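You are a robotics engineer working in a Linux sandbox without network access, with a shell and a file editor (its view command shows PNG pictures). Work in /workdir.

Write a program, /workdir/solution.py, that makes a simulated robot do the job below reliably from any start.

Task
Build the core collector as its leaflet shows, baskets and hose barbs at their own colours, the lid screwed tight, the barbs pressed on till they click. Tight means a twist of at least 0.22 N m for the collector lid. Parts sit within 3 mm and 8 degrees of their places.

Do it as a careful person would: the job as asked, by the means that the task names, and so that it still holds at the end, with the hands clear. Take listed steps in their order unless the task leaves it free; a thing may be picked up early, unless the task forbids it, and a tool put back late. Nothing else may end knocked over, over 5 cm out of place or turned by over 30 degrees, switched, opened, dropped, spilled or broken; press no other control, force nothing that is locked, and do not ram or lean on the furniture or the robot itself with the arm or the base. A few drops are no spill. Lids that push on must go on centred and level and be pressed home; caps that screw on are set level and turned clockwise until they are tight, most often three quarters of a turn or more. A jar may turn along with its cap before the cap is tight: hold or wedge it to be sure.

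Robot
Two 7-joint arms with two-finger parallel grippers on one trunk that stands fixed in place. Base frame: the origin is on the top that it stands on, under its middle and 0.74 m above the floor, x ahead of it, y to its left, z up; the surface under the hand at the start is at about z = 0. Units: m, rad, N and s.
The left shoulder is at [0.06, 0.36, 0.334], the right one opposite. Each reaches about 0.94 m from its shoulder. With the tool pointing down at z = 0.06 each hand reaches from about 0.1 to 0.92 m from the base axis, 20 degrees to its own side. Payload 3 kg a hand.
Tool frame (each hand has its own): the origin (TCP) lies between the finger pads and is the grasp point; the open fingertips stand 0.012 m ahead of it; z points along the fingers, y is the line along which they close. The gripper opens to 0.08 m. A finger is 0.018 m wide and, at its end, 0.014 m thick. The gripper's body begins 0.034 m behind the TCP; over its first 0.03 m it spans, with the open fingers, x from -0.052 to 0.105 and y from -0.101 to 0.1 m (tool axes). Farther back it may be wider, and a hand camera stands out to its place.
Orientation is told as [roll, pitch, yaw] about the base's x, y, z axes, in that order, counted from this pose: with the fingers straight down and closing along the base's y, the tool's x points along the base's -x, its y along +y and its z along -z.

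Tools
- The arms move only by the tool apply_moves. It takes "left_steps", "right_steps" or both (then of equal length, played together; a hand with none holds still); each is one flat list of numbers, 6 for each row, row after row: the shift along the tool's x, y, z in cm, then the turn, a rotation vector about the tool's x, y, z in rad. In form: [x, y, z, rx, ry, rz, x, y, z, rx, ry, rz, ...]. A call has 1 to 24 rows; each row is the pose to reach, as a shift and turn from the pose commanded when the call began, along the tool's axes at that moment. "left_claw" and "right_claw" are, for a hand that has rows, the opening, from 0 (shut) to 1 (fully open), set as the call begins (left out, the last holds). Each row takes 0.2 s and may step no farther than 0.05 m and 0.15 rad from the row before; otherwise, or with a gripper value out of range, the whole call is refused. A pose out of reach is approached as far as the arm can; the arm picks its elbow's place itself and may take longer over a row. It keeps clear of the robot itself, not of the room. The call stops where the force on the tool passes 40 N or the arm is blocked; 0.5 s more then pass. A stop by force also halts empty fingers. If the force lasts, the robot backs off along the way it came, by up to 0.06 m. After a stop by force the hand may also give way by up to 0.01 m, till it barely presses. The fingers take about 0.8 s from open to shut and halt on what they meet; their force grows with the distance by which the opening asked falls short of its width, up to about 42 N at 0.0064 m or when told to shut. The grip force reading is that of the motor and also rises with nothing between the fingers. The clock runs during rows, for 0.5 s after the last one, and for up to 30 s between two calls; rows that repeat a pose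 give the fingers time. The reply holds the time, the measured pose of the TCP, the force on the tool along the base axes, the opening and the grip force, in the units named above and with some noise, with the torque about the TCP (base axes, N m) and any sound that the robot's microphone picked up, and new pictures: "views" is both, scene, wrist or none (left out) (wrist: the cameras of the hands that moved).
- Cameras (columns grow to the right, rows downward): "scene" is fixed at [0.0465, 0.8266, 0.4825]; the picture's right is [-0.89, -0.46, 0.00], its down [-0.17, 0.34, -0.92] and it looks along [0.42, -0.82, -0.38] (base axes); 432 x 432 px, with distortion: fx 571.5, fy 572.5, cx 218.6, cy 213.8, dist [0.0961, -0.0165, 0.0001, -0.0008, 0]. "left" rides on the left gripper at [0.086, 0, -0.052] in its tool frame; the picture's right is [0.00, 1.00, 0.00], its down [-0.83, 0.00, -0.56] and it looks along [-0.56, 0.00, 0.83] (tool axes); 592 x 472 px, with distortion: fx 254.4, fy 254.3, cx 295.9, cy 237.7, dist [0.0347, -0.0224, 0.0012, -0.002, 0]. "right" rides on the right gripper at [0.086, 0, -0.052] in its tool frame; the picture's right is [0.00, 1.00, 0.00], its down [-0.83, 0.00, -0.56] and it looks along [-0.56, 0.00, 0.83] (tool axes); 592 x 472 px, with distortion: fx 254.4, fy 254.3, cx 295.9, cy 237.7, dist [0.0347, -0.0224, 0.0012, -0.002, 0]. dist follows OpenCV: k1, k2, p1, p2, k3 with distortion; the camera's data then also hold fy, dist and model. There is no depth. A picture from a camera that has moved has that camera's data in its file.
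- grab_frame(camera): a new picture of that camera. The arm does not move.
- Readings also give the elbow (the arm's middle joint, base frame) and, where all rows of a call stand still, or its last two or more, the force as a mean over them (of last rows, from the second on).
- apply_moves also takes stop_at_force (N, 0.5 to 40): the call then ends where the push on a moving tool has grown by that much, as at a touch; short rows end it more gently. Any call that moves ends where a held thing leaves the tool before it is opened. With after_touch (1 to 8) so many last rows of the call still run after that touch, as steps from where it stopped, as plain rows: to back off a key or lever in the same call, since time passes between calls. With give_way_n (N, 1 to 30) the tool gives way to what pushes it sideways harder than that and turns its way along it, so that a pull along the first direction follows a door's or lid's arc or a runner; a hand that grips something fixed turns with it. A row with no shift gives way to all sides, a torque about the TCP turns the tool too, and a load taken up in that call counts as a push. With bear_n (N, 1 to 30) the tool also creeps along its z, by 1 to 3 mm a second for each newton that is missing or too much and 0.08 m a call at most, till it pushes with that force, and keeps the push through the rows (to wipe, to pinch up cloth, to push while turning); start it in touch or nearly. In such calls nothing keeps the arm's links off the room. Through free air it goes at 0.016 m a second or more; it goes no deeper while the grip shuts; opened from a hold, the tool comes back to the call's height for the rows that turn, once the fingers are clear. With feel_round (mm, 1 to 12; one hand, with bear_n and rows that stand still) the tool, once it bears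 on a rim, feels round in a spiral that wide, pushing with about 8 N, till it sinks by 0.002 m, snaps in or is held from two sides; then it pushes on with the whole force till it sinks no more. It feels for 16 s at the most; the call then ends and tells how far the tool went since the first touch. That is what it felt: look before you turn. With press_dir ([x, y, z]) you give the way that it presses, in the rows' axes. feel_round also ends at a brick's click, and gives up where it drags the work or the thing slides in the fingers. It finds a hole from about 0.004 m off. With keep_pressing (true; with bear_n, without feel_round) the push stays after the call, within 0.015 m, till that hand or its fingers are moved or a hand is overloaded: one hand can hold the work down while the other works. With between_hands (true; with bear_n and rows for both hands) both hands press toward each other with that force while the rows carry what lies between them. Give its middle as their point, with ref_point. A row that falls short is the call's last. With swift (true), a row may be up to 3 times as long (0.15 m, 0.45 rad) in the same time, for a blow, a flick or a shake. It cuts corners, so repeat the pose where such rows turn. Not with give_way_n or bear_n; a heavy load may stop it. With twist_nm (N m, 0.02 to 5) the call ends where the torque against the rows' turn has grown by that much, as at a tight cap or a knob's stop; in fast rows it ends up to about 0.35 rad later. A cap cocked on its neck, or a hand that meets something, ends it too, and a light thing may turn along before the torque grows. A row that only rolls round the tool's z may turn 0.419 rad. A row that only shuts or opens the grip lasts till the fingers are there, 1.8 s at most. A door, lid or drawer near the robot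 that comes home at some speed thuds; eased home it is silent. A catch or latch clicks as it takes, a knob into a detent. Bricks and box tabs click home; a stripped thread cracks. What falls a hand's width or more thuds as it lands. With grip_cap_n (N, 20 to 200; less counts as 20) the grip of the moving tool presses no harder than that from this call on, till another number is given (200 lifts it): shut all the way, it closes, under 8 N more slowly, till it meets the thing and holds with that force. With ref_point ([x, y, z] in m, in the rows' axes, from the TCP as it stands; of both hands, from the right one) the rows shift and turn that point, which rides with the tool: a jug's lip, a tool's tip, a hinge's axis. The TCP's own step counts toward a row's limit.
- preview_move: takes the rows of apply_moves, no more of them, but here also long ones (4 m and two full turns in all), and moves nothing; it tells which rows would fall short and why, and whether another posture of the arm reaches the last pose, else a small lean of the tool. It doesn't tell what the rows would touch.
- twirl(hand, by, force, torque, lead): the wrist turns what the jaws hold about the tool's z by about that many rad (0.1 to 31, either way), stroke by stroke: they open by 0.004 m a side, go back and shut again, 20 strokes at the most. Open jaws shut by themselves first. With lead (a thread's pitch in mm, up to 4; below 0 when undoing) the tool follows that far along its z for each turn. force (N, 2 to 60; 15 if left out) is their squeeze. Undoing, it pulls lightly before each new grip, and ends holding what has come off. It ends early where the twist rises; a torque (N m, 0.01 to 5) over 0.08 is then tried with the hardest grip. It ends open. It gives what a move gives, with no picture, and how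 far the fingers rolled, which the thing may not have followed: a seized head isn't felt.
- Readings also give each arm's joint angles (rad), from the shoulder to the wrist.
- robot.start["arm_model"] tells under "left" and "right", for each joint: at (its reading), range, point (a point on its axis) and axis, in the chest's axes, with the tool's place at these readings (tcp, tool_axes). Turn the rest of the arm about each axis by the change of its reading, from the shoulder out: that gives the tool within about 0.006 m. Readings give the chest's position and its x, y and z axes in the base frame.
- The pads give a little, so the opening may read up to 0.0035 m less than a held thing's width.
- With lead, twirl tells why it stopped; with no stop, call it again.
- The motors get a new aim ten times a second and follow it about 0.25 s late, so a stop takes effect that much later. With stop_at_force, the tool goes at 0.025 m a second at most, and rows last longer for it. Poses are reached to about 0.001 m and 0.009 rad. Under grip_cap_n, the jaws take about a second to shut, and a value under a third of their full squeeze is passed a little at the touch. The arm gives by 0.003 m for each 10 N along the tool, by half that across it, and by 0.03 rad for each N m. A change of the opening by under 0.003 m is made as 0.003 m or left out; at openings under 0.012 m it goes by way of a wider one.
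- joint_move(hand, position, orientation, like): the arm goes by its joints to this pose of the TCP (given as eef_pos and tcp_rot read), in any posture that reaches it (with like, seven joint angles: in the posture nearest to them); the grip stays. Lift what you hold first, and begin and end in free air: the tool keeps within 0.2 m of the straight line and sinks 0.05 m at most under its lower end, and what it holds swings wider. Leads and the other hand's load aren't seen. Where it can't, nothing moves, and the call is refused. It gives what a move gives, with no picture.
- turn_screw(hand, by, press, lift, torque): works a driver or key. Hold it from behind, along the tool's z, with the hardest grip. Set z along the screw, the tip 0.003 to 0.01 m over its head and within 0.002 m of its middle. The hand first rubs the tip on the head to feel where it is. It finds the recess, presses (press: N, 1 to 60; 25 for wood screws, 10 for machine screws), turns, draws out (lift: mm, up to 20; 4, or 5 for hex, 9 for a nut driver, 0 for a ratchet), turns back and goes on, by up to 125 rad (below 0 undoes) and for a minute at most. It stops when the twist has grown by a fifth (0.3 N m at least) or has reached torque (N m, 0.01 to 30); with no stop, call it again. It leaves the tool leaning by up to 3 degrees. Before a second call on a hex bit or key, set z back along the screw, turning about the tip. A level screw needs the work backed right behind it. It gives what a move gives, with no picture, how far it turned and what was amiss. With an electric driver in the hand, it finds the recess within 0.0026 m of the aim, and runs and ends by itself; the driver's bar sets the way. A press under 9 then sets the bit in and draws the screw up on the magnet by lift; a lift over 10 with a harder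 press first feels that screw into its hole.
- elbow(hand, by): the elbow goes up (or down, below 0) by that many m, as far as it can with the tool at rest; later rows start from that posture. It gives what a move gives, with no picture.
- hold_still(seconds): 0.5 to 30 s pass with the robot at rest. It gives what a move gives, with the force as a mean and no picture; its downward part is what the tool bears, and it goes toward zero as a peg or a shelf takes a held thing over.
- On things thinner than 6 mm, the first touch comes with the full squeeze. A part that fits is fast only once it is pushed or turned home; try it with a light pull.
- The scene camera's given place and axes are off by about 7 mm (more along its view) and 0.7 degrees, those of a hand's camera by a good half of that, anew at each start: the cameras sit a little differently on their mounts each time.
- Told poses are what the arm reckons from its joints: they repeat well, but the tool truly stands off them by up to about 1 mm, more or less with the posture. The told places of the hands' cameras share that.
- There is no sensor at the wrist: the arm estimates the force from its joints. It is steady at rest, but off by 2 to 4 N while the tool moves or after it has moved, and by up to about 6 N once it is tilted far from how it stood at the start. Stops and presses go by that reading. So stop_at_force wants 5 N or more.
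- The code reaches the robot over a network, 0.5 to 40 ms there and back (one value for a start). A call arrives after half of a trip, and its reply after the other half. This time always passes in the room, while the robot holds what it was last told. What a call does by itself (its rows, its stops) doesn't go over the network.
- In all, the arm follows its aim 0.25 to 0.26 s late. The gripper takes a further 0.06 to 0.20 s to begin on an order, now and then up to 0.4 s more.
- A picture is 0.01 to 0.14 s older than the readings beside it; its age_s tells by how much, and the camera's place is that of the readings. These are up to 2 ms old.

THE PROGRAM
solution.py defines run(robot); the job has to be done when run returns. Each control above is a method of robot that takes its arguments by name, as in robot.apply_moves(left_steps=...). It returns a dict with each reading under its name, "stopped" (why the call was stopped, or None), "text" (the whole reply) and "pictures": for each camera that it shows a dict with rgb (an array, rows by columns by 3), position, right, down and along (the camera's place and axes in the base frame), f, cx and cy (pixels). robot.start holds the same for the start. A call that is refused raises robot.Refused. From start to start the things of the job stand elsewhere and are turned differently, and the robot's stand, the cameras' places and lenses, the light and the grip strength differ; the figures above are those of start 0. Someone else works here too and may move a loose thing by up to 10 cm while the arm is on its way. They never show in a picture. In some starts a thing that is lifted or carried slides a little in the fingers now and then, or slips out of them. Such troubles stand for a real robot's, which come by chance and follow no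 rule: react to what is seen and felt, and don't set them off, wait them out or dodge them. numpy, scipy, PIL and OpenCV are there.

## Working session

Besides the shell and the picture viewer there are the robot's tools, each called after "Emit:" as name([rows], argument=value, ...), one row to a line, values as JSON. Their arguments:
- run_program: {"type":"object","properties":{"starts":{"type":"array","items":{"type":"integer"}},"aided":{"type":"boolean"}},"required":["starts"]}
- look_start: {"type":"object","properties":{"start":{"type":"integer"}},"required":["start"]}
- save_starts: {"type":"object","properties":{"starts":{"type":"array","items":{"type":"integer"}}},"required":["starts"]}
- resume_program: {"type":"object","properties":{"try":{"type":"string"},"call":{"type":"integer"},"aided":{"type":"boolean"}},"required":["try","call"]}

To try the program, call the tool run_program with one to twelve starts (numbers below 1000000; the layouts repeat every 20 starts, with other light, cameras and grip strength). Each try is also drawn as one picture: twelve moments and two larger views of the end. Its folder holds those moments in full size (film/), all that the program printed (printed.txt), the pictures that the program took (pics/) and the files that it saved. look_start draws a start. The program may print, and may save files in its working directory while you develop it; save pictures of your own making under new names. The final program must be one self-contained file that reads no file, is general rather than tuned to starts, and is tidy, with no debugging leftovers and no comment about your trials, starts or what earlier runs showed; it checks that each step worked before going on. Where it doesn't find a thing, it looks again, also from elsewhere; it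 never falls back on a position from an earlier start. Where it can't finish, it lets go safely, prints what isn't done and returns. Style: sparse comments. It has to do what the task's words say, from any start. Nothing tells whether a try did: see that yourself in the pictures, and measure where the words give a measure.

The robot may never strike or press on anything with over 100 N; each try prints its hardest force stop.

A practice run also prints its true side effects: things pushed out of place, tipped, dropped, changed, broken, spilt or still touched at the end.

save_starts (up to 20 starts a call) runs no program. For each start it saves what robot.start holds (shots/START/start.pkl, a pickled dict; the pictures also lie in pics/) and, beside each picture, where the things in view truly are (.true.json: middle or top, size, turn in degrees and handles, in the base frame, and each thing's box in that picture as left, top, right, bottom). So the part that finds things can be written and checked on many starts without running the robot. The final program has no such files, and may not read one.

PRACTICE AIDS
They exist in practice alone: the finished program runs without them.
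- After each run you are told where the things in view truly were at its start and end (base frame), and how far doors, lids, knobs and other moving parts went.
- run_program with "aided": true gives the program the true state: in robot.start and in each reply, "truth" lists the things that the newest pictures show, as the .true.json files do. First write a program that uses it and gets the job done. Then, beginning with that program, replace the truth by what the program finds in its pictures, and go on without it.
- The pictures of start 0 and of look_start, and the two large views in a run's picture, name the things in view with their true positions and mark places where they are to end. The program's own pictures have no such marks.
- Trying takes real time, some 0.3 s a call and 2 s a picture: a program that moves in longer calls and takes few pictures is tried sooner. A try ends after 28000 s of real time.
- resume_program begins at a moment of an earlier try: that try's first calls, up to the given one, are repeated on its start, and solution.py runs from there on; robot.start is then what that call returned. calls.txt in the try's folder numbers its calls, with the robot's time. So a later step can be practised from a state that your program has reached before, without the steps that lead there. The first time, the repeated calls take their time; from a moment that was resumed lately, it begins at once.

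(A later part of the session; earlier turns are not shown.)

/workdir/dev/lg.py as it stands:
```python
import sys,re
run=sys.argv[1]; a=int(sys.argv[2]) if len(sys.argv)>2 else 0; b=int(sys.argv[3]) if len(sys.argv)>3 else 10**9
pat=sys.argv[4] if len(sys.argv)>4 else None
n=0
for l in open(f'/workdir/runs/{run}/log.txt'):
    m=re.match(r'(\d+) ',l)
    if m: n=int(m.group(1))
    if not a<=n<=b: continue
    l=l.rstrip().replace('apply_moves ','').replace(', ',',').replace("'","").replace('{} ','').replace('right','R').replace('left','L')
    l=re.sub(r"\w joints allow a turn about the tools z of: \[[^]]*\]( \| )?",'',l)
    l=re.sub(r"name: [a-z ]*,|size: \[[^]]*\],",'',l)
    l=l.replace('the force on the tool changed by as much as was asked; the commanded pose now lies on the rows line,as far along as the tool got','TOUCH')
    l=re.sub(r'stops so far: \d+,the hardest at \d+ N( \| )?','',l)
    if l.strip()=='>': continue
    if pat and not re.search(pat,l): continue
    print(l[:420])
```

```bash
cd /workdir/dev; cat s1.py s2.py
```

```text
"""Builds the core collector: sieve, carousel, six baskets, seal ring, lid and two hose barbs."""
import contextlib
import copy
import functools
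import itertools
import math
from collections import namedtuple

import cv2
import numpy as np
from scipy.ndimage import map_coordinates
from scipy.spatial.transform import Rotation

UP = np.array([0.0, 0.0, 1.0])
LEVEL = np.eye(3)
DOWNWARD = np.diag([-1.0, 1.0, -1.0])
CAMERA_AT = np.array([0.086, 0.0, -0.052])
CAMERA_AXES = np.array([[0.0, -0.8269, -0.5624], [1.0, 0.0, 0.0], [0.0, -0.5624, 0.8269]])
HAND_ENDS = np.array([[0.0, 0.1, -0.06], [0.0, -0.1, -0.06], [0.107, 0.0, -0.05]])
BOARD_TOP = 0.008
RACK_TOP = 0.017
BOARD_SIZE = np.array([0.34, 0.58])
BOARD_RGB = np.array([88.0, 100.0, 103.0])

# Middle hue, half width (degrees) and least saturation.
HUES = {"red": (0, 16, 0.35), "orange": (25, 10, 0.42), "yellow": (49, 12, 0.40),
        "green": (141, 24, 0.33), "blue": (218, 14, 0.40), "purple": (262, 24, 0.23)}
# Carousel holes in the leaflet's order, in degrees from the flat of its hub.
HOLES = {"yellow": 30, "orange": -30, "red": -90, "purple": -150, "blue": 150, "green": 90}
HOLE_CIRCLE = 0.036
PORTS = {"green": 0.046, "blue": -0.046}
STEPS = ["sieve", "carousel"] + [f"{c} basket" for c in HOLES] + ["ring", "lid"] + [f"{c} barb" for c in PORTS]
SEARCH_ORDER = ["carousel", "sieve", "lid", "ring"] + [name for name in STEPS if " " in name]
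DECKS = ("cup", "sieve", "carousel", "lid")
KEYED = ("carousel", "lid")
FOUND = 0.5
BLEED = 0.4  # pixels by which a colour may seem to spread past its edge
WIDE_REACH = (14, 9, 6, 4, 2, 2)

# Heights of a part's foot where it is home and where it first meets the collector; how far over its foot it is
# gripped; its width in the grip; the openings to take it and to let it go.
Kind = namedtuple("Kind", "seat entry hold width take release")
KINDS = {"sieve": Kind(0.020, 0.068, 0.0195, 0.0215, (0.040,), 0.032),
         "carousel": Kind(0.042, 0.068, 0.0205, 0.0215, (0.040,), 0.032),
         "basket": Kind(0.024, 0.047, 0.0450, 0.0165, (0.030, 0.023), 0.0215),
         "ring": Kind(0.038, 0.054, 0.0160, 0.0044, (0.020,), 0.012),
         "lid": Kind(0.051, 0.054, 0.0505, 0.0325, (0.048,), 0.044),
         "barb": Kind(0.082, 0.092, 0.0170, 0.0165, (0.030, 0.023), 0.026)}
PITCHES = {kind: (0.0,) if kind == "lid" else (0.0, -0.17, 0.17, -0.34, 0.34, -0.45, 0.55) for kind in KINDS}
STEEP = math.radians(52)
LID_TURN = math.radians(546)
LID_TIGHT = 0.046
LID_LEAD = (KINDS["lid"].seat - LID_TIGHT) / LID_TURN
LOBE = math.tau / 10


class Trouble(Exception):
    """A step went wrong in a way that a fresh look may put right."""


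def turn(v):
    return cv2.Rodrigues(np.asarray(v, float))[0]


def turn_of(R):
    return Rotation.from_matrix(R).as_rotvec()


def spin(angle):
    return turn([0.0, 0.0, angle])


def unit(v):
    v = np.asarray(v, float)
    return v / np.maximum(np.linalg.norm(v, axis=-1, keepdims=True), 1e-12)


def wrap(angle):
    return (angle + math.pi) % math.tau - math.pi


def heading(angle):
    return np.stack([np.cos(angle), np.sin(angle), np.zeros_like(angle, float)], -1)


def at_height(p, z):
    return np.array([p[0], p[1], z])


def apart(a, b):
    return math.hypot(a[0] - b[0], a[1] - b[1])


def angles(count):
    return np.arange(count) * math.tau / count


def tool_axes(yaw, pitch=0.0):
    """Fingers down at pitch 0; a positive pitch lifts the camera."""
    return spin(yaw) @ turn([0.0, pitch, 0.0]) @ DOWNWARD


def lying(yaw, tilt=math.pi / 2):
    return spin(yaw) @ turn([0.0, tilt, 0.0])


def righted(R):
    """The upright pose nearest to R."""
    axis = np.cross(R[:, 2], UP)
    return turn(unit(axis) * math.atan2(np.linalg.norm(axis), R[2, 2])) @ R


# A tube along the part's z. Its edges to look for: "side" outline, "top" outer circle, "bore" inner circle.
Tube = namedtuple("Tube", "radius foot top bore at colour edges", defaults=(0.0, (0.0, 0.0), "grey", ()))


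def hole_at(colour):
    return HOLE_CIRCLE * heading(math.radians(HOLES[colour]))


def shape_of(kind, colour):
    if kind == "cup":
        return [Tube(0.068, 0.0, 0.010), Tube(0.066, 0.0256, 0.0296, 0.054, colour="white", edges=("side",)),
                Tube(0.058, 0.010, 0.0456, 0.054, edges=("side", "bore")), Tube(0.005, 0.010, 0.060)]
    if kind == "socket":
        return [Tube(0.012, BOARD_TOP, RACK_TOP)]
    if kind == "sieve":
        return [Tube(0.0523, 0.002, 0.0035, edges=("side",)), Tube(0.011, 0.0, 0.0215, 0.0064, edges=("bore",))]
    if kind == "carousel":
        return [Tube(0.0525, 0.0, 0.0045), Tube(0.011, 0.0045, 0.023)] + [
            Tube(0.0134, 0.0045, 0.0048, 0.0097, hole_at(c)[:2], c, ("side",)) for c in HOLES]
    if kind == "basket":
        return [Tube(0.0084, 0.001, 0.0455, colour=colour, edges=("side",))]
    if kind == "ring":
        return [Tube(0.0654, 0.0005, 0.008, 0.0589, colour="red", edges=("side", "hollow"))]
    if kind == "lid":
        return ([Tube(0.0645, 0.0, 0.0346, colour="clear"), Tube(0.0165, 0.0346, 0.0535, colour="white", edges=("side",))]
                + [Tube(0.0113, 0.0346, 0.035, 0.0, (0.0, y), c, ("side",)) for c, y in PORTS.items()]
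                + [Tube(0.004, 0.035, 0.046, 0.0, (0.0, y)) for y in PORTS.values()])
    return [Tube(radius, foot, top, colour=colour, edges=("side",))
            for radius, foot, top in ((0.0086, 0.0005, 0.017), (0.0044, 0.017, 0.0293), (0.0034, 0.0293, 0.033))]


class Body:
    """A rigid thing made of parallel tubes; p is the middle of its foot, R its axes."""

    def __init__(self, name, p=(0.0, 0.0, 0.0), R=LEVEL):
        self.name = name
        self.colour, self.kind = name.split()[0], name.split()[-1]
        self.p, self.R = np.array(p, float), np.array(R, float)
        self.tubes = shape_of(self.kind, self.colour)
        self.height = max(t.top for t in self.tubes)
        self.radius = self.tubes[0].radius
        self.wide = self.radius > 0.03

    def at(self, p, R=None):
        other = copy.copy(self)
        other.p, other.R = np.array(p, float), self.R if R is None else R
        return other

    def world(self, points):
        return self.p + np.asarray(points) @ self.R.T

    def local(self, points):
        return (points - self.p) @ self.R

    @property
    def middle(self):
        return self.p + self.R[:, 2] * self.height / 2

    @property
    def tilt(self):
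        return math.acos(np.clip(self.R[2, 2], -1, 1))

    @property
    def fallen(self):
        return self.tilt > 0.8

    @property
    def pointing(self):
        return math.atan2(self.R[1, 2], self.R[0, 2])

    def distance(self, points):
        q, nearest = self.local(points), np.inf
        for t in self.tubes:
            rho = np.hypot(q[..., 0] - t.at[0], q[..., 1] - t.at[1])
            across = np.maximum(rho - t.radius, t.bore - rho) if t.bore else rho - t.radius
            along = np.maximum(t.foot - q[..., 2], q[..., 2] - t.top)
            gap = np.hypot(np.maximum(across, 0), np.maximum(along, 0)) + np.minimum(np.maximum(across, along), 0)
            nearest = np.minimum(nearest, gap)
        return nearest

    def crossing(self, tube, eye, points, grow):
        """Where the rays from eye first meet the tube, as a share of the way to each point."""
        o = self.local(eye) - [tube.at[0], tube.at[1], 0.0]
        d = (points - eye) @ self.R + 1e-12
        a, b = d[:, 0] ** 2 + d[:, 1] ** 2, d[:, :2] @ o[:2]

        def chord(radius):
            square = b * b - a * (o[0] ** 2 + o[1] ** 2 - radius ** 2)
            half = np.sqrt(np.maximum(square, 0))
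            return (-b - half) / a, (-b + half) / a

        ends = (np.array([[tube.foot - grow], [tube.top + grow]]) - o[2]) / d[:, 2]
        enter, leave = chord(tube.radius + grow)
        enter, leave = np.maximum(enter, ends.min(0)), np.minimum(leave, ends.max(0))
        if tube.bore:
            begin, end = chord(tube.bore - grow)
            enter = np.where((begin < enter) & (enter < end), end, enter)
        return np.where((enter < leave) & (enter > 0), enter, np.inf)

    def skin(self):
        rings = [np.r_[t.at, z] + t.radius * heading(angles(8 + int(t.radius / 0.003)))
                 for t in self.tubes for z in np.linspace(t.foot, t.top, 2 + int((t.top - t.foot) / 0.015))]
        return np.vstack(rings)


def circle(tube, radius, z, count=48):
    return np.r_[tube.at, z] + radius * heading(angles(count))


def finger_boxes(width):
    """Corners of the pads and of the slanting parts behind them, in the tool frame."""
    sections = ((0.012, 0.0, 0.014), (-0.010, 0.0, 0.015)), ((-0.008, 0.004, 0.016), (-0.045, 0.019, 0.036))
    return [np.array([[x, side * (width / 2 + y), z] for z, *span in box for y in span for x in (-0.0095, 0.0095)])
            for box in sections for side in (-1, 1)]


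class View:
    """A picture of a hand's camera, placed by the tool's pose and the calibrated mount."""

    def __init__(self, picture, tool_p, tool_R, width, mount, gain, carried=None):
        self.rgb = cv2.GaussianBlur(picture["rgb"].astype(np.float32), (0, 0), 0.6)
        self.focal = np.array([picture["f"], picture.get("fy", picture["f"])])
        self.centre = np.array([picture["cx"], picture["cy"]])
        self.dist = np.array(picture.get("dist", np.zeros(5)), float)
        self.tool_p, self.tool_R, self.carried = tool_p, tool_R, carried
        self.seat(mount)
        self.balance(gain)
        self.open = np.ones(self.rgb.shape[:2], np.uint8)
        for box in finger_boxes(width):
            cv2.fillConvexPoly(self.open, cv2.convexHull(self.project(tool_p + box @ tool_R.T).astype(np.int32)), 0)
        self.open[int(self.project(tool_p + tool_R @ [0.025, 0.0, -0.030])[1]):] = 0
        self.open = cv2.erode(self.open, np.ones((7, 7)), borderValue=0)

    def seat(self, mount):
        self.mount, self.maps = mount, {}
        self.p = self.tool_p + self.tool_R @ (CAMERA_AT + mount[:3])
        self.R = self.tool_R @ CAMERA_AXES @ turn(mount[3:])

    def balance(self, gain):
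        self.gain, self.layers = np.float32(gain), {}
        self.hue, self.saturation, self.value = cv2.split(cv2.cvtColor(self.rgb * self.gain, cv2.COLOR_RGB2HSV))

    def project(self, points):
        q = (points - self.p) @ self.R
        x, y = np.moveaxis(q[..., :2] / np.maximum(q[..., 2:], 1e-3), -1, 0)
        r2 = np.minimum(x * x + y * y, 2.6)
        k1, k2, p1, p2, k3 = self.dist
        g = 1 + r2 * (k1 + r2 * (k2 + r2 * k3))
        x0, y0 = np.clip(x, -2, 2), np.clip(y, -2, 2)
        bent = [x * g + 2 * p1 * x0 * y0 + p2 * (r2 + 2 * x0 * x0), y * g + p1 * (r2 + 2 * y0 * y0) + 2 * p2 * x0 * y0]
        return np.stack(bent, -1) * self.focal + self.centre

    def rays(self, pixels):
        flat = cv2.undistortPoints(((np.asarray(pixels, float) - self.centre) / self.focal).reshape(-1, 1, 2),
                                   np.eye(3), self.dist).reshape(-1, 2)
        return unit(np.c_[flat, np.ones(len(flat))] @ self.R.T)

    def on_plane(self, pixels, z):
        rays = self.rays(pixels)
        return self.p + rays * ((z - self.p[2]) / np.minimum(rays[:, 2:], -1e-3))

    def sample(self, image, pixels, order=1):
        return map_coordinates(image, [pixels[..., 1], pixels[..., 0]], order=order, output=np.float32)

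    def shows(self, points):
        return self.sample(self.open, self.project(points), 0) > 0

    def strength(self, colour):
        if colour not in HUES:
            return self.value * (1 - self.saturation) if colour == "white" else self.value
        if colour not in self.layers:
            middle, half, _ = HUES[colour]
            window = np.clip((half - abs((self.hue - middle + 180) % 360 - 180)) / 6 + 0.5, 0, 1)
            self.layers[colour] = window * self.saturation * self.value
        return self.layers[colour]

    def mask(self, colour):
        return (self.strength(colour) > np.maximum(HUES[colour][2] * self.value, 12)) & (self.open > 0)


def pierced(view, sieve):
    """Whether a close view shows the sieve's dark holes all over its face."""
    face = sieve.world(np.vstack([circle(sieve.tubes[0], radius, 0.0035, 96) for radius in (0.020, 0.026, 0.032)]))
    dots = cv2.morphologyEx(view.value, cv2.MORPH_BLACKHAT, np.ones((9, 9))) / np.maximum(view.value, 1)
    return np.mean(view.sample(dots, view.project(face)) > 0.1) > 0.12


def outline(view, body, tube, edge):
    """Points along one edge of a tube (body frame), with their outward normals in the picture."""
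    radius = tube.bore if edge in ("bore", "hollow") else tube.radius
    points = circle(tube, radius, tube.top)
    if edge == "side":
        points = np.vstack([points, circle(tube, radius, tube.foot)])
    elif edge == "hollow":
        far = (points - body.local(view.p))[:, :2] * (points - points.mean(0))[:, :2]
        points[far.sum(1) > 0, 2] = tube.foot
    q = (body.world(points) - view.p) @ view.R
    if q[:, 2].min() < 0.015:
        return np.zeros((0, 3)), np.zeros((0, 2))
    if edge == "side":
        points = points[cv2.convexHull(np.float32(q[:, :2] / q[:, 2:]), returnPoints=False)[:, 0]]
    points = np.vstack([points, points[:1]])
    pixels = view.project(body.world(points))
    way = np.r_[0, np.cumsum(np.linalg.norm(np.diff(pixels, axis=0), axis=1))]
    stations = np.linspace(0, way[-1], int(np.clip(way[-1] / 2.5, 16, 160)), endpoint=False)
    points = np.stack([np.interp(stations, way, points[:, i]) for i in range(3)], 1)
    pixels = view.project(body.world(points))
    tangents = unit(np.roll(pixels, -1, 0) - np.roll(pixels, 1, 0))
    normals = np.c_[tangents[:, 1], -tangents[:, 0]]
    outward = np.sign(np.sum(normals * (pixels - pixels.mean(0))))
    return points, normals * (outward if edge in ("side", "top") else -outward)


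def in_sight(view, body, tube, edge, points, others):
    """Which edge points lie in the picture, unhidden and not against more of the same colour."""
    spots = body.world(points)
    seen = view.shows(spots)
    short = 1 - 0.003 / np.linalg.norm(spots - view.p, axis=1)
    for t in body.tubes:
        if t is tube and edge == "bore":
            continue
        if t is not tube and t.colour != "clear":
            alike = edge == "side" and (t.colour == tube.colour or body.kind == "cup") and bool(t.edges)
            seen &= body.crossing(t, view.p, spots, 0.0003) >= (np.inf if alike else short)
    for other in [*others, view.carried]:
        for t in other.tubes if other and other.name != body.name else ():
            if t.colour != "clear":
                alike = t.colour == tube.colour and t.colour in HUES
                seen &= other.crossing(t, view.p, spots, 0.001) >= (np.inf if alike else short)
    return seen


Match = namedtuple("Match", "view points pixels normals found count")


def match_edges(view, body, others, reach):
    """Looks across each expected edge for the strongest step of the right colour."""
    matches = []
    offsets = np.arange(-reach - 1, reach + 1.01, 0.5)
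    for tube in body.tubes:
        for edge in tube.edges:
            points, normals = outline(view, body, tube, edge)
            count = len(points)
            seen = in_sight(view, body, tube, edge, points, others)
            points, normals = points[seen], normals[seen]
            pixels = view.project(body.world(points))
            profile = view.sample(view.strength(tube.colour), pixels[:, None] + offsets[:, None] * normals[:, None])
            drop = profile[:, :-2] - profile[:, 2:]
            if tube.colour == "grey":
                drop = abs(drop)
            inner = drop[:, 1:-1]
            peaks = np.where((inner >= drop[:, :-2]) & (inner >= drop[:, 2:]), inner, 0)
            k = np.argmax(peaks * np.exp(-0.5 * (offsets[2:-2] / reach) ** 2), 1)
            before, best, after = (drop[np.arange(len(k)), k + i] for i in range(3))
            shift = offsets[k + 2] + np.clip(0.25 * (before - after) / np.minimum(before - 2 * best + after, -1e-6), -0.5, 0.5)
            found = peaks[np.arange(len(k)), k] > (4.0 if tube.colour in HUES else 3.0)
            matches.append(Match(view, points, pixels + shift[:, None] * normals, normals, found, count))
    return matches


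Fit = namedtuple("Fit", "body support seen")


def fit(body, views, spread, others=(), axes=LEVEL, pivot=None, reaches=(8, 5, 3, 2, 2), mount_spread=(0,) * 6):
    """Lays the body's edges on those in the views.

    spread is how far it may be off, as three shifts along and three turns about axes.
    Gives the body as fitted, the share of its visible edge that was met, and the share that is visible.
    """
    sigma = np.r_[spread, mount_spread, BLEED]
    free = np.flatnonzero(sigma)
    pivot = body.middle if pivot is None else pivot
    mount = views[0].mount

    def posed(x):
        change = np.zeros(13)
        change[free] = x * sigma[free]
        for view in views if any(mount_spread) else ():
            view.seat(mount + change[6:12])
        rotation = turn(axes @ change[3:6])
        return body.at(pivot + axes @ change[:3] + rotation @ (body.p - pivot), rotation @ body.R)

    def misses(x):
        trial = posed(x)
        gaps = [np.sum((m.view.project(trial.world(m.points)) - m.pixels) * m.normals, 1) for m in matches]
        return np.concatenate(gaps) + BLEED * x[-1]

    x = np.zeros(len(free))
    for reach in reaches:
        trial = posed(x)
        matches = [m for view in views for m in match_edges(view, trial, others, reach)]
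        found = np.concatenate([m.found for m in matches])
        if found.sum() < 8:
            return Fit(body, 0.0, len(found) / max(1, sum(m.count for m in matches)))
        worth = min(1.0, 30 * len(views) / found.sum()) / 0.35 ** 2
        slope = (np.stack([misses(x + 1e-3 * e) for e in np.eye(len(x))], 1) - misses(x)[:, None]) / 1e-3
        for scale in (reach / 2, reach / 3, reach / 4, reach / 5):
            miss = misses(x)
            weight = worth * found / (1 + (miss / scale) ** 2) * min(1.0, (0.7 / scale) ** 2)
            x = x - np.linalg.solve((slope.T * weight) @ slope + np.eye(len(x)), (slope.T * weight) @ miss + x)
    support = np.mean(found & (abs(misses(x)) < 1.0))
    return Fit(posed(x), support, len(found) / sum(m.count for m in matches))
```

```bash
cd /workdir/dev; cat s3.py devtop.py harness.py rep.sh ed.py
```

```text
CELL = 0.002
GRID = np.stack(np.meshgrid(np.arange(0.03, 0.65, CELL), np.arange(-0.62, 0.62, CELL), [0.0], indexing="ij"), -1)[:, :, 0]


def from_above(view, image, z):
    """The image laid out on the grid at height z, and where the camera sees it."""
    if z not in view.maps:
        view.maps[z] = view.project(GRID + z * UP).astype(np.float32)
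    return cv2.remap(image, view.maps[z], None, cv2.INTER_LINEAR), cv2.remap(view.open, view.maps[z], None, cv2.INTER_NEAREST) > 0


def peaks(heat, count, spacing):
    heat = heat.copy()
    for _ in range(count):
        cell = np.unravel_index(np.argmax(heat), heat.shape)
        yield cell
        cv2.circle(heat, (int(cell[1]), int(cell[0])), round(spacing / CELL), -1.0, -1)


def white_balance(view):
    """Gains that bring the board, which fills the middle of the work place, to its own colour."""
    colours, seen = from_above(view, view.rgb, BOARD_TOP)
    middle = (abs(GRID[..., 0] - 0.33) < 0.12) & (abs(GRID[..., 1]) < 0.18)
    return BOARD_RGB / np.median(colours[seen & middle], 0)


class Ground:
    """The board, the low rack on it, and the room to leave for the leaflet and the bins behind it."""

    def __init__(self, views, bodies):
        dark, narrow = np.zeros((2, *GRID.shape[:2]), np.uint8)
        for view in views:
            colours, seen = from_above(view, view.rgb * view.gain, BOARD_TOP)
            ratio = np.log(np.maximum(colours, 1) / BOARD_RGB)
            dark |= seen & (abs(ratio.mean(-1)) < 0.35) & (np.ptp(ratio, axis=-1) < 0.2)
            white, seen = from_above(view, view.strength("white"), RACK_TOP)
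            narrow |= seen & (white > 125) & (cv2.morphologyEx(white, cv2.MORPH_TOPHAT, np.ones((23, 23))) > 35)
        share = cv2.blur(np.float32(dark), tuple(np.int32(BOARD_SIZE[::-1] / CELL).tolist()), borderType=cv2.BORDER_CONSTANT)
        self.middle = GRID[next(peaks(share, 1, 0))]
        narrow &= self.inside(GRID) > 0.02
        for body in bodies:
            if body.wide:
                narrow &= np.linalg.norm((GRID - body.p)[..., :2], axis=-1) > body.radius + 0.012
        narrow = cv2.morphologyEx(narrow, cv2.MORPH_CLOSE, np.ones((13, 13)))
        narrow = cv2.morphologyEx(narrow, cv2.MORPH_OPEN, np.ones((8, 8)))
        self.to_rack = CELL * np.minimum(cv2.distanceTransform(1 - narrow, cv2.DIST_L2, 5), 1000)

    def inside(self, points):
        return np.min(BOARD_SIZE / 2 - abs(points - self.middle)[..., :2], -1)

    def height(self, points):
        return np.where(self.inside(points) > 0, BOARD_TOP, 0.0)

    def behind(self, points):
        x, y, z = np.moveaxis(points - self.middle, -1, 0)
        x, y = x - BOARD_SIZE[0] / 2, abs(y)
        leaflet = np.maximum((0.008 - x) * math.cos(0.52) + z * math.sin(0.52), y - 0.22)
        bins = np.maximum.reduce([-0.02 - x, 0.32 - y, z - 0.06])
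        return np.minimum(leaflet, bins)

    def distance(self, points):
        cells = (points[..., :2] - GRID[0, 0, :2]) / CELL
        rack = map_coordinates(self.to_rack, np.moveaxis(cells, -1, 0), order=1, mode="nearest")
        return np.minimum(np.hypot(rack, np.maximum(points[..., 2] - RACK_TOP, 0)), self.behind(points))


def circle_votes(view, tube, edge, z):
    """How well each cell would do as the middle of this edge, from 0 to 1."""
    layer, seen = from_above(view, view.strength(tube.colour), z)
    layer = cv2.GaussianBlur(layer, (0, 0), 0.8)
    slope = cv2.Sobel(layer, -1, 0, 1, scale=-1 / 8) + 1j * cv2.Sobel(layer, -1, 1, 0, scale=-1 / 8)
    slope = seen * slope / np.hypot(abs(slope), 4.0)
    radius = (tube.bore if edge != "side" else tube.radius) / CELL
    steps = np.arange(-int(radius) - 3, int(radius) + 4)
    spokes = steps[:, None] + 1j * steps
    weight = np.exp(-0.5 * (abs(spokes) - radius) ** 2)
    spokes = spokes / np.maximum(abs(spokes), 1) * (1 if edge == "side" else -1)
    if tube.colour == "grey":
        slope, spokes = slope ** 2, spokes ** 2
    stamp = spokes * weight / weight.sum()
    return sum(cv2.filter2D(np.float32(part(slope)), -1, np.float32(part(stamp))) for part in (np.real, np.imag))


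def round_guesses(body, view, floor):
    """Likely level poses of a wide part, from the circles on it."""
    votes = [(t, circle_votes(view, t, edge, round(floor + t.top, 3))) for t in body.tubes for edge in t.edges]
    yaws = angles(36) if body.kind in ("carousel", "lid") else [0.0]
    heat = np.array([sum(np.roll(v, np.int32(np.round(-spin(yaw)[:2, :2] @ t.at / CELL)), (0, 1)) for t, v in votes)
                     for yaw in yaws])
    return [body.at(at_height(GRID[cell], floor), spin(yaws[np.argmax(heat[:, cell[0], cell[1]])]))
            for cell in peaks(heat.max(0), 3, 0.03)]


def cover(view, body, mask):
    """The share of the body's outline that the mask fills, less the share of a band round it."""
    hulls = [view.project(body.world(np.vstack([circle(t, t.radius, z, 12) for z in (t.foot, t.top)]))) for t in body.tubes]
    band = max(2, round(0.004 * view.focal[0] / np.linalg.norm(body.middle - view.p)))
    low = np.maximum(np.vstack(hulls).min(0).astype(int) - band, 0)
    high = np.maximum(np.vstack(hulls).max(0).astype(int) + band + 2, 0)
    window = np.s_[low[1]:high[1], low[0]:high[0]]
    drawn = np.zeros_like(view.open[window])
    if drawn.size == 0:
        return 0.0
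    for hull in hulls:
        cv2.fillConvexPoly(drawn, cv2.convexHull(np.int32((hull - low) * 16)), 1, shift=4)
    around = cv2.dilate(drawn, np.ones((2 * band + 1,) * 2)) > drawn
    return mask[window][drawn > 0].sum() / max(drawn.sum(), 1) - mask[window][around].sum() / max(around.sum(), 1)


def slim_guesses(body, view, floors, allowed):
    """Likely standing or lying poses of a basket or a barb, from the patches of its colour."""
    mask = view.mask(body.colour)
    count, labels, stats, centres = cv2.connectedComponentsWithStats(np.uint8(mask))
    guesses = []
    for patch in range(1, count):
        distance = np.linalg.norm(view.on_plane(centres[patch], 0.02)[0] - view.p)
        area = stats[patch, cv2.CC_STAT_AREA] * (distance / view.focal[0]) ** 2
        if not 0.8e-4 < area < 40e-4:
            continue
        spots = [centres[patch]]
        if area > 2.2 * body.radius * body.height:
            pixels = np.argwhere(labels == patch)[:, ::-1]
            spread, ways = np.linalg.eigh(np.cov(pixels.T))
            spots += [centres[patch] + k * ways[:, 1] * math.sqrt(spread[1]) for k in (-1, 1)]
        along = body.height * (0.5 if body.kind == "basket" else 0.4)
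        for floor, R in itertools.product(floors, [LEVEL] + [lying(a) for a in angles(16)]):
            for p in view.on_plane(spots, floor + (along if R is LEVEL else body.radius)):
                guess = body.at(p - along * R[:, 2], R)
                if allowed(guess, floor):
                    guesses.append((cover(view, guess, mask), patch, guess))
    guesses.sort(key=lambda g: -g[0])
    kinds = {}
    for score, patch, guess in guesses:
        if score > 0.25:
            kinds.setdefault((patch, guess.R is LEVEL), []).append(guess)
    return [guess for alike in list(kinds.values())[:5] for guess in alike[:2]]


class World:
    """Where the parts are, and which of them are built in."""

    def __init__(self):
        self.bodies, self.built, self.ground = {}, ["cup"], None

    def __getitem__(self, name):
        if name not in self.bodies:
            raise Trouble(f"the {name} is not to be seen")
        return self.bodies[name]

    def others(self, name):
        return [body for body in self.bodies.values() if body.name != name]

    def seat(self, name):
        part = Body(name)
        p = self["cup"].p
        if part.kind == "basket":
            p = self["carousel"].world(hole_at(part.colour))
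        elif part.kind == "barb":
            p = self["lid"].world([0.0, PORTS[part.colour], 0.035])
        return part.at(at_height(p, KINDS[part.kind].seat))

    def deck(self):
        """Height of the topmost plate of the collector."""
        return max(self[name].p[2] + self[name].tubes[0].top for name in self.built if name in DECKS)

    def holes(self):
        built = "carousel" in self.built
        return [at_height(self["carousel"].world(hole_at(c)), KINDS["basket"].seat) for c in HOLES if built]

    def in_hole(self, body):
        return body.kind == "basket" and not body.fallen and any(apart(p, body.middle) < 0.005 for p in self.holes())

    def floor(self, body):
        if self.in_hole(body):
            return KINDS["basket"].seat
        if not body.wide and apart(body.middle, self["cup"].p) < 0.056:
            return self.deck()
        return float(self.ground.height(body.middle))

    def at_rest(self, body):
        """The nearest pose in which the part would lie still."""
        floor = self.floor(body)
        if body.fallen:
            R = lying(body.pointing)
            return body.at(at_height(body.middle, floor + body.radius) - R[:, 2] * body.height / 2, R)
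        off = -self.ground.inside(body.p)
        if body.wide and 0 < off < body.radius:
            slope = BOARD_TOP / (body.radius + off)
            beyond = (abs(body.p - self.ground.middle)[:2] - BOARD_SIZE / 2 >= off - 1e-9) * np.sign(body.p - self.ground.middle)[:2]
            return body.at(at_height(body.p, slope * body.radius), turn(slope * np.cross(UP, [*beyond, 0.0])) @ righted(body.R))
        return body.at(at_height(body.middle, floor), righted(body.R))

    def slide(self, body, views, slack, sink=0.0, lean=0.0, reaches=WIDE_REACH):
        yaw = 0.25 if body.fallen else 0.12 if body.kind in KEYED else 0.0
        hiding = self.others(body.name)
        if body.kind == "basket" and not body.fallen and self.ground.distance(body.p[None])[0] < 0.008:
            hiding.append(Body("socket", at_height(body.p, 0.0)))
        found = fit(body, views, (slack, slack, sink, lean, lean, yaw), hiding, reaches=reaches)
        body = found.body
        return found._replace(body=body.at(body.p, lying(body.pointing, body.tilt))) if body.fallen else found

    def refit(self, body, views, slack=0.005):
        """Fits a loose part as resting flat, unless the views show that it leans or lies on something."""
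        free = self.slide(body, views, slack, 0.003, 0.08 if body.wide else 0.15)
        flat = max((self.slide(self.at_rest(b), views, slack) for b in (body, free.body)), key=lambda f: f.support)
        if self.in_hole(body):
            return self.slide(flat.body.at(flat.body.p, body.R), views, 0.0015, 0.0005, 0.1)
        raised = abs(free.body.middle[2] - flat.body.middle[2]) > (0.003 if body.wide else 0.005)
        leaning = abs(free.body.tilt - flat.body.tilt) > (0.04 if body.wide else 0.2)
        return free if (raised or leaning) and free.support > flat.support + 0.1 else flat

    def clashes(self, body):
        if body.wide:
            core, gap = body.world(body.skin()), -0.005
        else:
            core, gap = body.world(np.outer([0.25, 0.5, 0.75], UP) * body.height), 0.002
        return any(other.distance(core).min() < gap for other in self.others(body.name)
                   if not (other.name == "carousel" and self.in_hole(body)))

    def plausible(self, body, floor):
        return (abs(floor - self.floor(body)) < 0.001 and self.ground.inside(body.middle) > -0.2
                and self.ground.behind(body.middle) > 0 and not self.clashes(body))

    def score(self, found, views):
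        body = found.body
        score = found.support * min(1.0, found.seen * len(views) / 0.3)
        if not (body.wide or self.in_hole(body)):
            score = (score + max(cover(view, body, view.mask(body.colour)) for view in views)) / 2
        elif body.kind == "sieve":
            face = body.world(np.vstack([circle(body.tubes[0], radius, 0.003) for radius in (0.02, 0.035)]))
            score *= max(np.median(view.sample(view.strength("white"), view.project(face))) for view in views) > 85
        return score

    def note_best(self, fits, views):
        score, body = max(((self.score(f, views), f.body) for f in fits if not self.clashes(f.body)),
                          key=lambda s: s[0], default=(0.0, None))
        if body: note("best", body, round(score, 2))  #dev
        if score > FOUND:
            self.bodies[body.name] = body
        return score > FOUND

    def confirm(self, body, views):
        return self.note_best([self.refit(body, views)], views)

    def search(self, name, views, hints=()):
        """Looks for a loose part all over the views."""
        part = Body(name)
        hints = [*hints, *(part.at(p) for p in self.holes() if part.kind == "basket")]
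        fits = [self.refit(hint, views, 0.008) for hint in hints]
        for view in views:
            if part.wide:
                fits += [self.refit(guess, views) for guess in round_guesses(part, view, BOARD_TOP)]
            else:
                floors = 0.0, BOARD_TOP, self.deck()
                fits += [self.slide(guess, views, 0.005) for guess in slim_guesses(part, view, floors, self.plausible)]
        return self.note_best(fits, views)

    def follow(self, name, views):
        """Refits a part of the collector, wherever that stands now, and shifts the rest with it."""
        old = self.bodies.setdefault(name, Body(name, BOARD_TOP * UP))
        found = self.slide(old, views, 0.003)
        if self.score(found, views) < FOUND:
            fits = [self.slide(guess, views, 0.005) for view in views for guess in round_guesses(old, view, old.p[2])]
            found = max(fits, key=lambda f: self.score(f, views))
        note("follow", found.body, round(found.support, 2), round(found.seen, 2))  #dev
        if self.score(found, views) < FOUND:
            return False
        self.bodies.update({n: self[n].at(self[n].p + found.body.p - old.p) for n in self.built})
        self.bodies[name] = found.body
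        return True

    def sits(self, name, views):
        """Whether close views show the part in its place; None where they show too little of it."""
        seat = self.seat(name)
        seat = seat.at(at_height(seat.p, LID_TIGHT if name == "lid" else seat.p[2]), righted(self[name].R))
        if seat.kind == "sieve":
            self.bodies[name] = seat
            return all(pierced(view, seat) for view in views)
        found = self.slide(seat, views, 0.002, 0.0005 if seat.kind == "basket" else 0.002, 0.1, (9, 6, 4, 3, 2, 2))
        off = found.body.middle - seat.middle
        note("sits", found.body, off * 1e3, round(found.support, 2), round(found.seen, 2))  #dev
        if found.seen < 0.2:
            return None
        good = bool(found.support > FOUND and np.linalg.norm(off) < 0.0028 and found.body.tilt < (0.05 if seat.wide else 0.1))
        if found.support > FOUND:
            self.bodies[name] = seat.at(seat.p, righted(found.body.R)) if good and seat.wide else found.body
        return good


_NAMES={'collector cup':'cup','sieve disc':'sieve','basket carousel':'carousel','seal ring':'ring','collector lid':'lid','vacuum hose barb':'blue barb','probe hose barb':'green barb',**{c+' core basket':c+' basket' for c in HOLES}}
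_LONG={v:k for k,v in _NAMES.items()}
def _show(x):
    if isinstance(x, Body):
        s=f"{x.name}({x.p[0]*1e3:.1f},{x.p[1]*1e3:.1f},{x.p[2]*1e3:.1f} t{math.degrees(x.tilt):.0f}"
        if x.kind in KEYED: s+=f" y{math.degrees(math.atan2(x.R[1,0],x.R[0,0])):.0f}"
        t=TAP.T.get(_LONG[x.name])
        if t:
            h={'sieve':.022,'basket':.046,'lid':.054,'barb':.033}.get(x.kind,x.height)
            e=(x.p+x.R[:,2]*h/2-t['centre'])*1e3
            s+=f" |e {e[0]:.1f},{e[1]:.1f},{e[2]:.1f} T{t['tilt']}"+(f" Y{(t['yaw']+270)%360-180:.0f}" if x.kind in KEYED+('cup',) else '')
        return s+")"
    if isinstance(x, np.ndarray): return "["+",".join(f"{v:.1f}" for v in x.ravel())+"]"
    if isinstance(x, list): return "["+",".join(str(v) for v in x)+"]"
    return str(round(x,3)) if isinstance(x,float) else str(x)
def note(*a): TAP.note(*[_show(x) for x in a])
def tag(t): TAP.tag=t
PEEK=False
def peek(arm,*names):
    if PEEK and TAP.T:
        TAP.tag='peek'; arm.robot.grab_frame(camera=arm.side)
        if arm.held: note("peek",arm.carried())
        for n in names: t=TAP.T[_LONG[n]]; note("true",n,t['centre'],t['yaw'],t['tilt'])


import pickle as _pickle, time as _time, traceback as _tb
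class _Tap:
    def __init__(s, robot):
        s._r = robot; s.start = robot.start; s.Refused = robot.Refused
        s.shots = []; s.last = robot.start; s.tag = ""; s.n = 0; s.lines = []
        s.T = {t["name"]: t for t in robot.start.get("truth", [])}
    def note(s, *a):
        s.lines.append("   # " + " ".join(str(x) for x in a))
    def __getattr__(s, name):
        f = getattr(s._r, name)
        def call(*a, **k):
            s.n += 1
            brief = {x: (round(v, 4) if isinstance(v, float) else v) for x, v in k.items() if not x.endswith("_steps")}
            try:
                r = f(*a, **k)
            except Exception as e:
                s.lines.append(f"{s.n} {name} {brief} RAISED {e}")
                raise
            s.T.update({t["name"]: t for t in r.get("truth") or []})
            if "left_eef_pos" in r:
                s.last = r
                for side in ("left", "right"):
                    if side + "_steps" in k or k.get("hand") == side:
                        rows = len(k.get(side + "_steps", [])) // 6
                        s.lines.append(f"{s.n} t{r['t']:.1f} {name} {side} rows{rows} {brief} p{r[side+'_eef_pos']} r{r[side+'_tcp_rot']} F{r[side+'_ft_force']} M{r[side+'_moment']} w{r[side+'_width']} g{r[side+'_grasp_force']} q{[round(x,1) for x in r[side+'_joint angles']]}")
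                txt = [l for l in r["text"].split("\n") if l and not l.startswith(("left_", "right_", "t:", "chest"))]
                if txt and txt != ["Done."]: s.lines.append("      > " + " | ".join(txt)[:700])
            for cam, pic in (r.get("pictures") or {}).items():
                s.lines.append(f"{s.n} picture {len(s.shots)} {cam} {s.tag}")
                s.shots.append((s.tag, cam, pic, {x: v for x, v in s.last.items() if x not in ("pictures", "truth")}, dict(s.T)))
            return r
        return call
_inner = run
def run(robot):
    tap = _Tap(robot)
    global TAP
    TAP = tap
    try:
        _inner(tap)
    except Exception:
        tap.lines.append(_tb.format_exc()); print(_tb.format_exc()[-600:])
    finally:
        open("log.txt", "w").write("\n".join(tap.lines) + "\n")
        for sh in tap.shots:
            sh[2]["png"] = cv2.imencode(".png", sh[2]["rgb"])[1]
        _pickle.dump([(a, b, {k: v for k, v in c.items() if k != "rgb"}, d, e) for a, b, c, d, e in tap.shots], open("shots.pkl", "wb"))
#!/bin/bash
# rep.sh run : compact report
python3 /workdir/dev/lg.py $1 0 9999 '#|>' 2>/dev/null | grep -v -E "${2:- best | peek | follow | entry |TOUCH|# true|torque grew}" | sed 's/^ *# //; s/ basket//g' | cut -c1-${3:-150}
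def sub(f,old,new,count=1):
    s=open(f).read()
    assert s.count(old)>=1, ('missing',f,old[:60])
    assert count!=1 or s.count(old)==1, ('many',f,old[:60])
    open(f,'w').write(s.replace(old,new))
def between(f,a,b,new):
    s=open(f).read(); i=s.index(a); j=s.index(b,i+1) if b else len(s)
    open(f,'w').write(s[:i]+new+s[j:])
```

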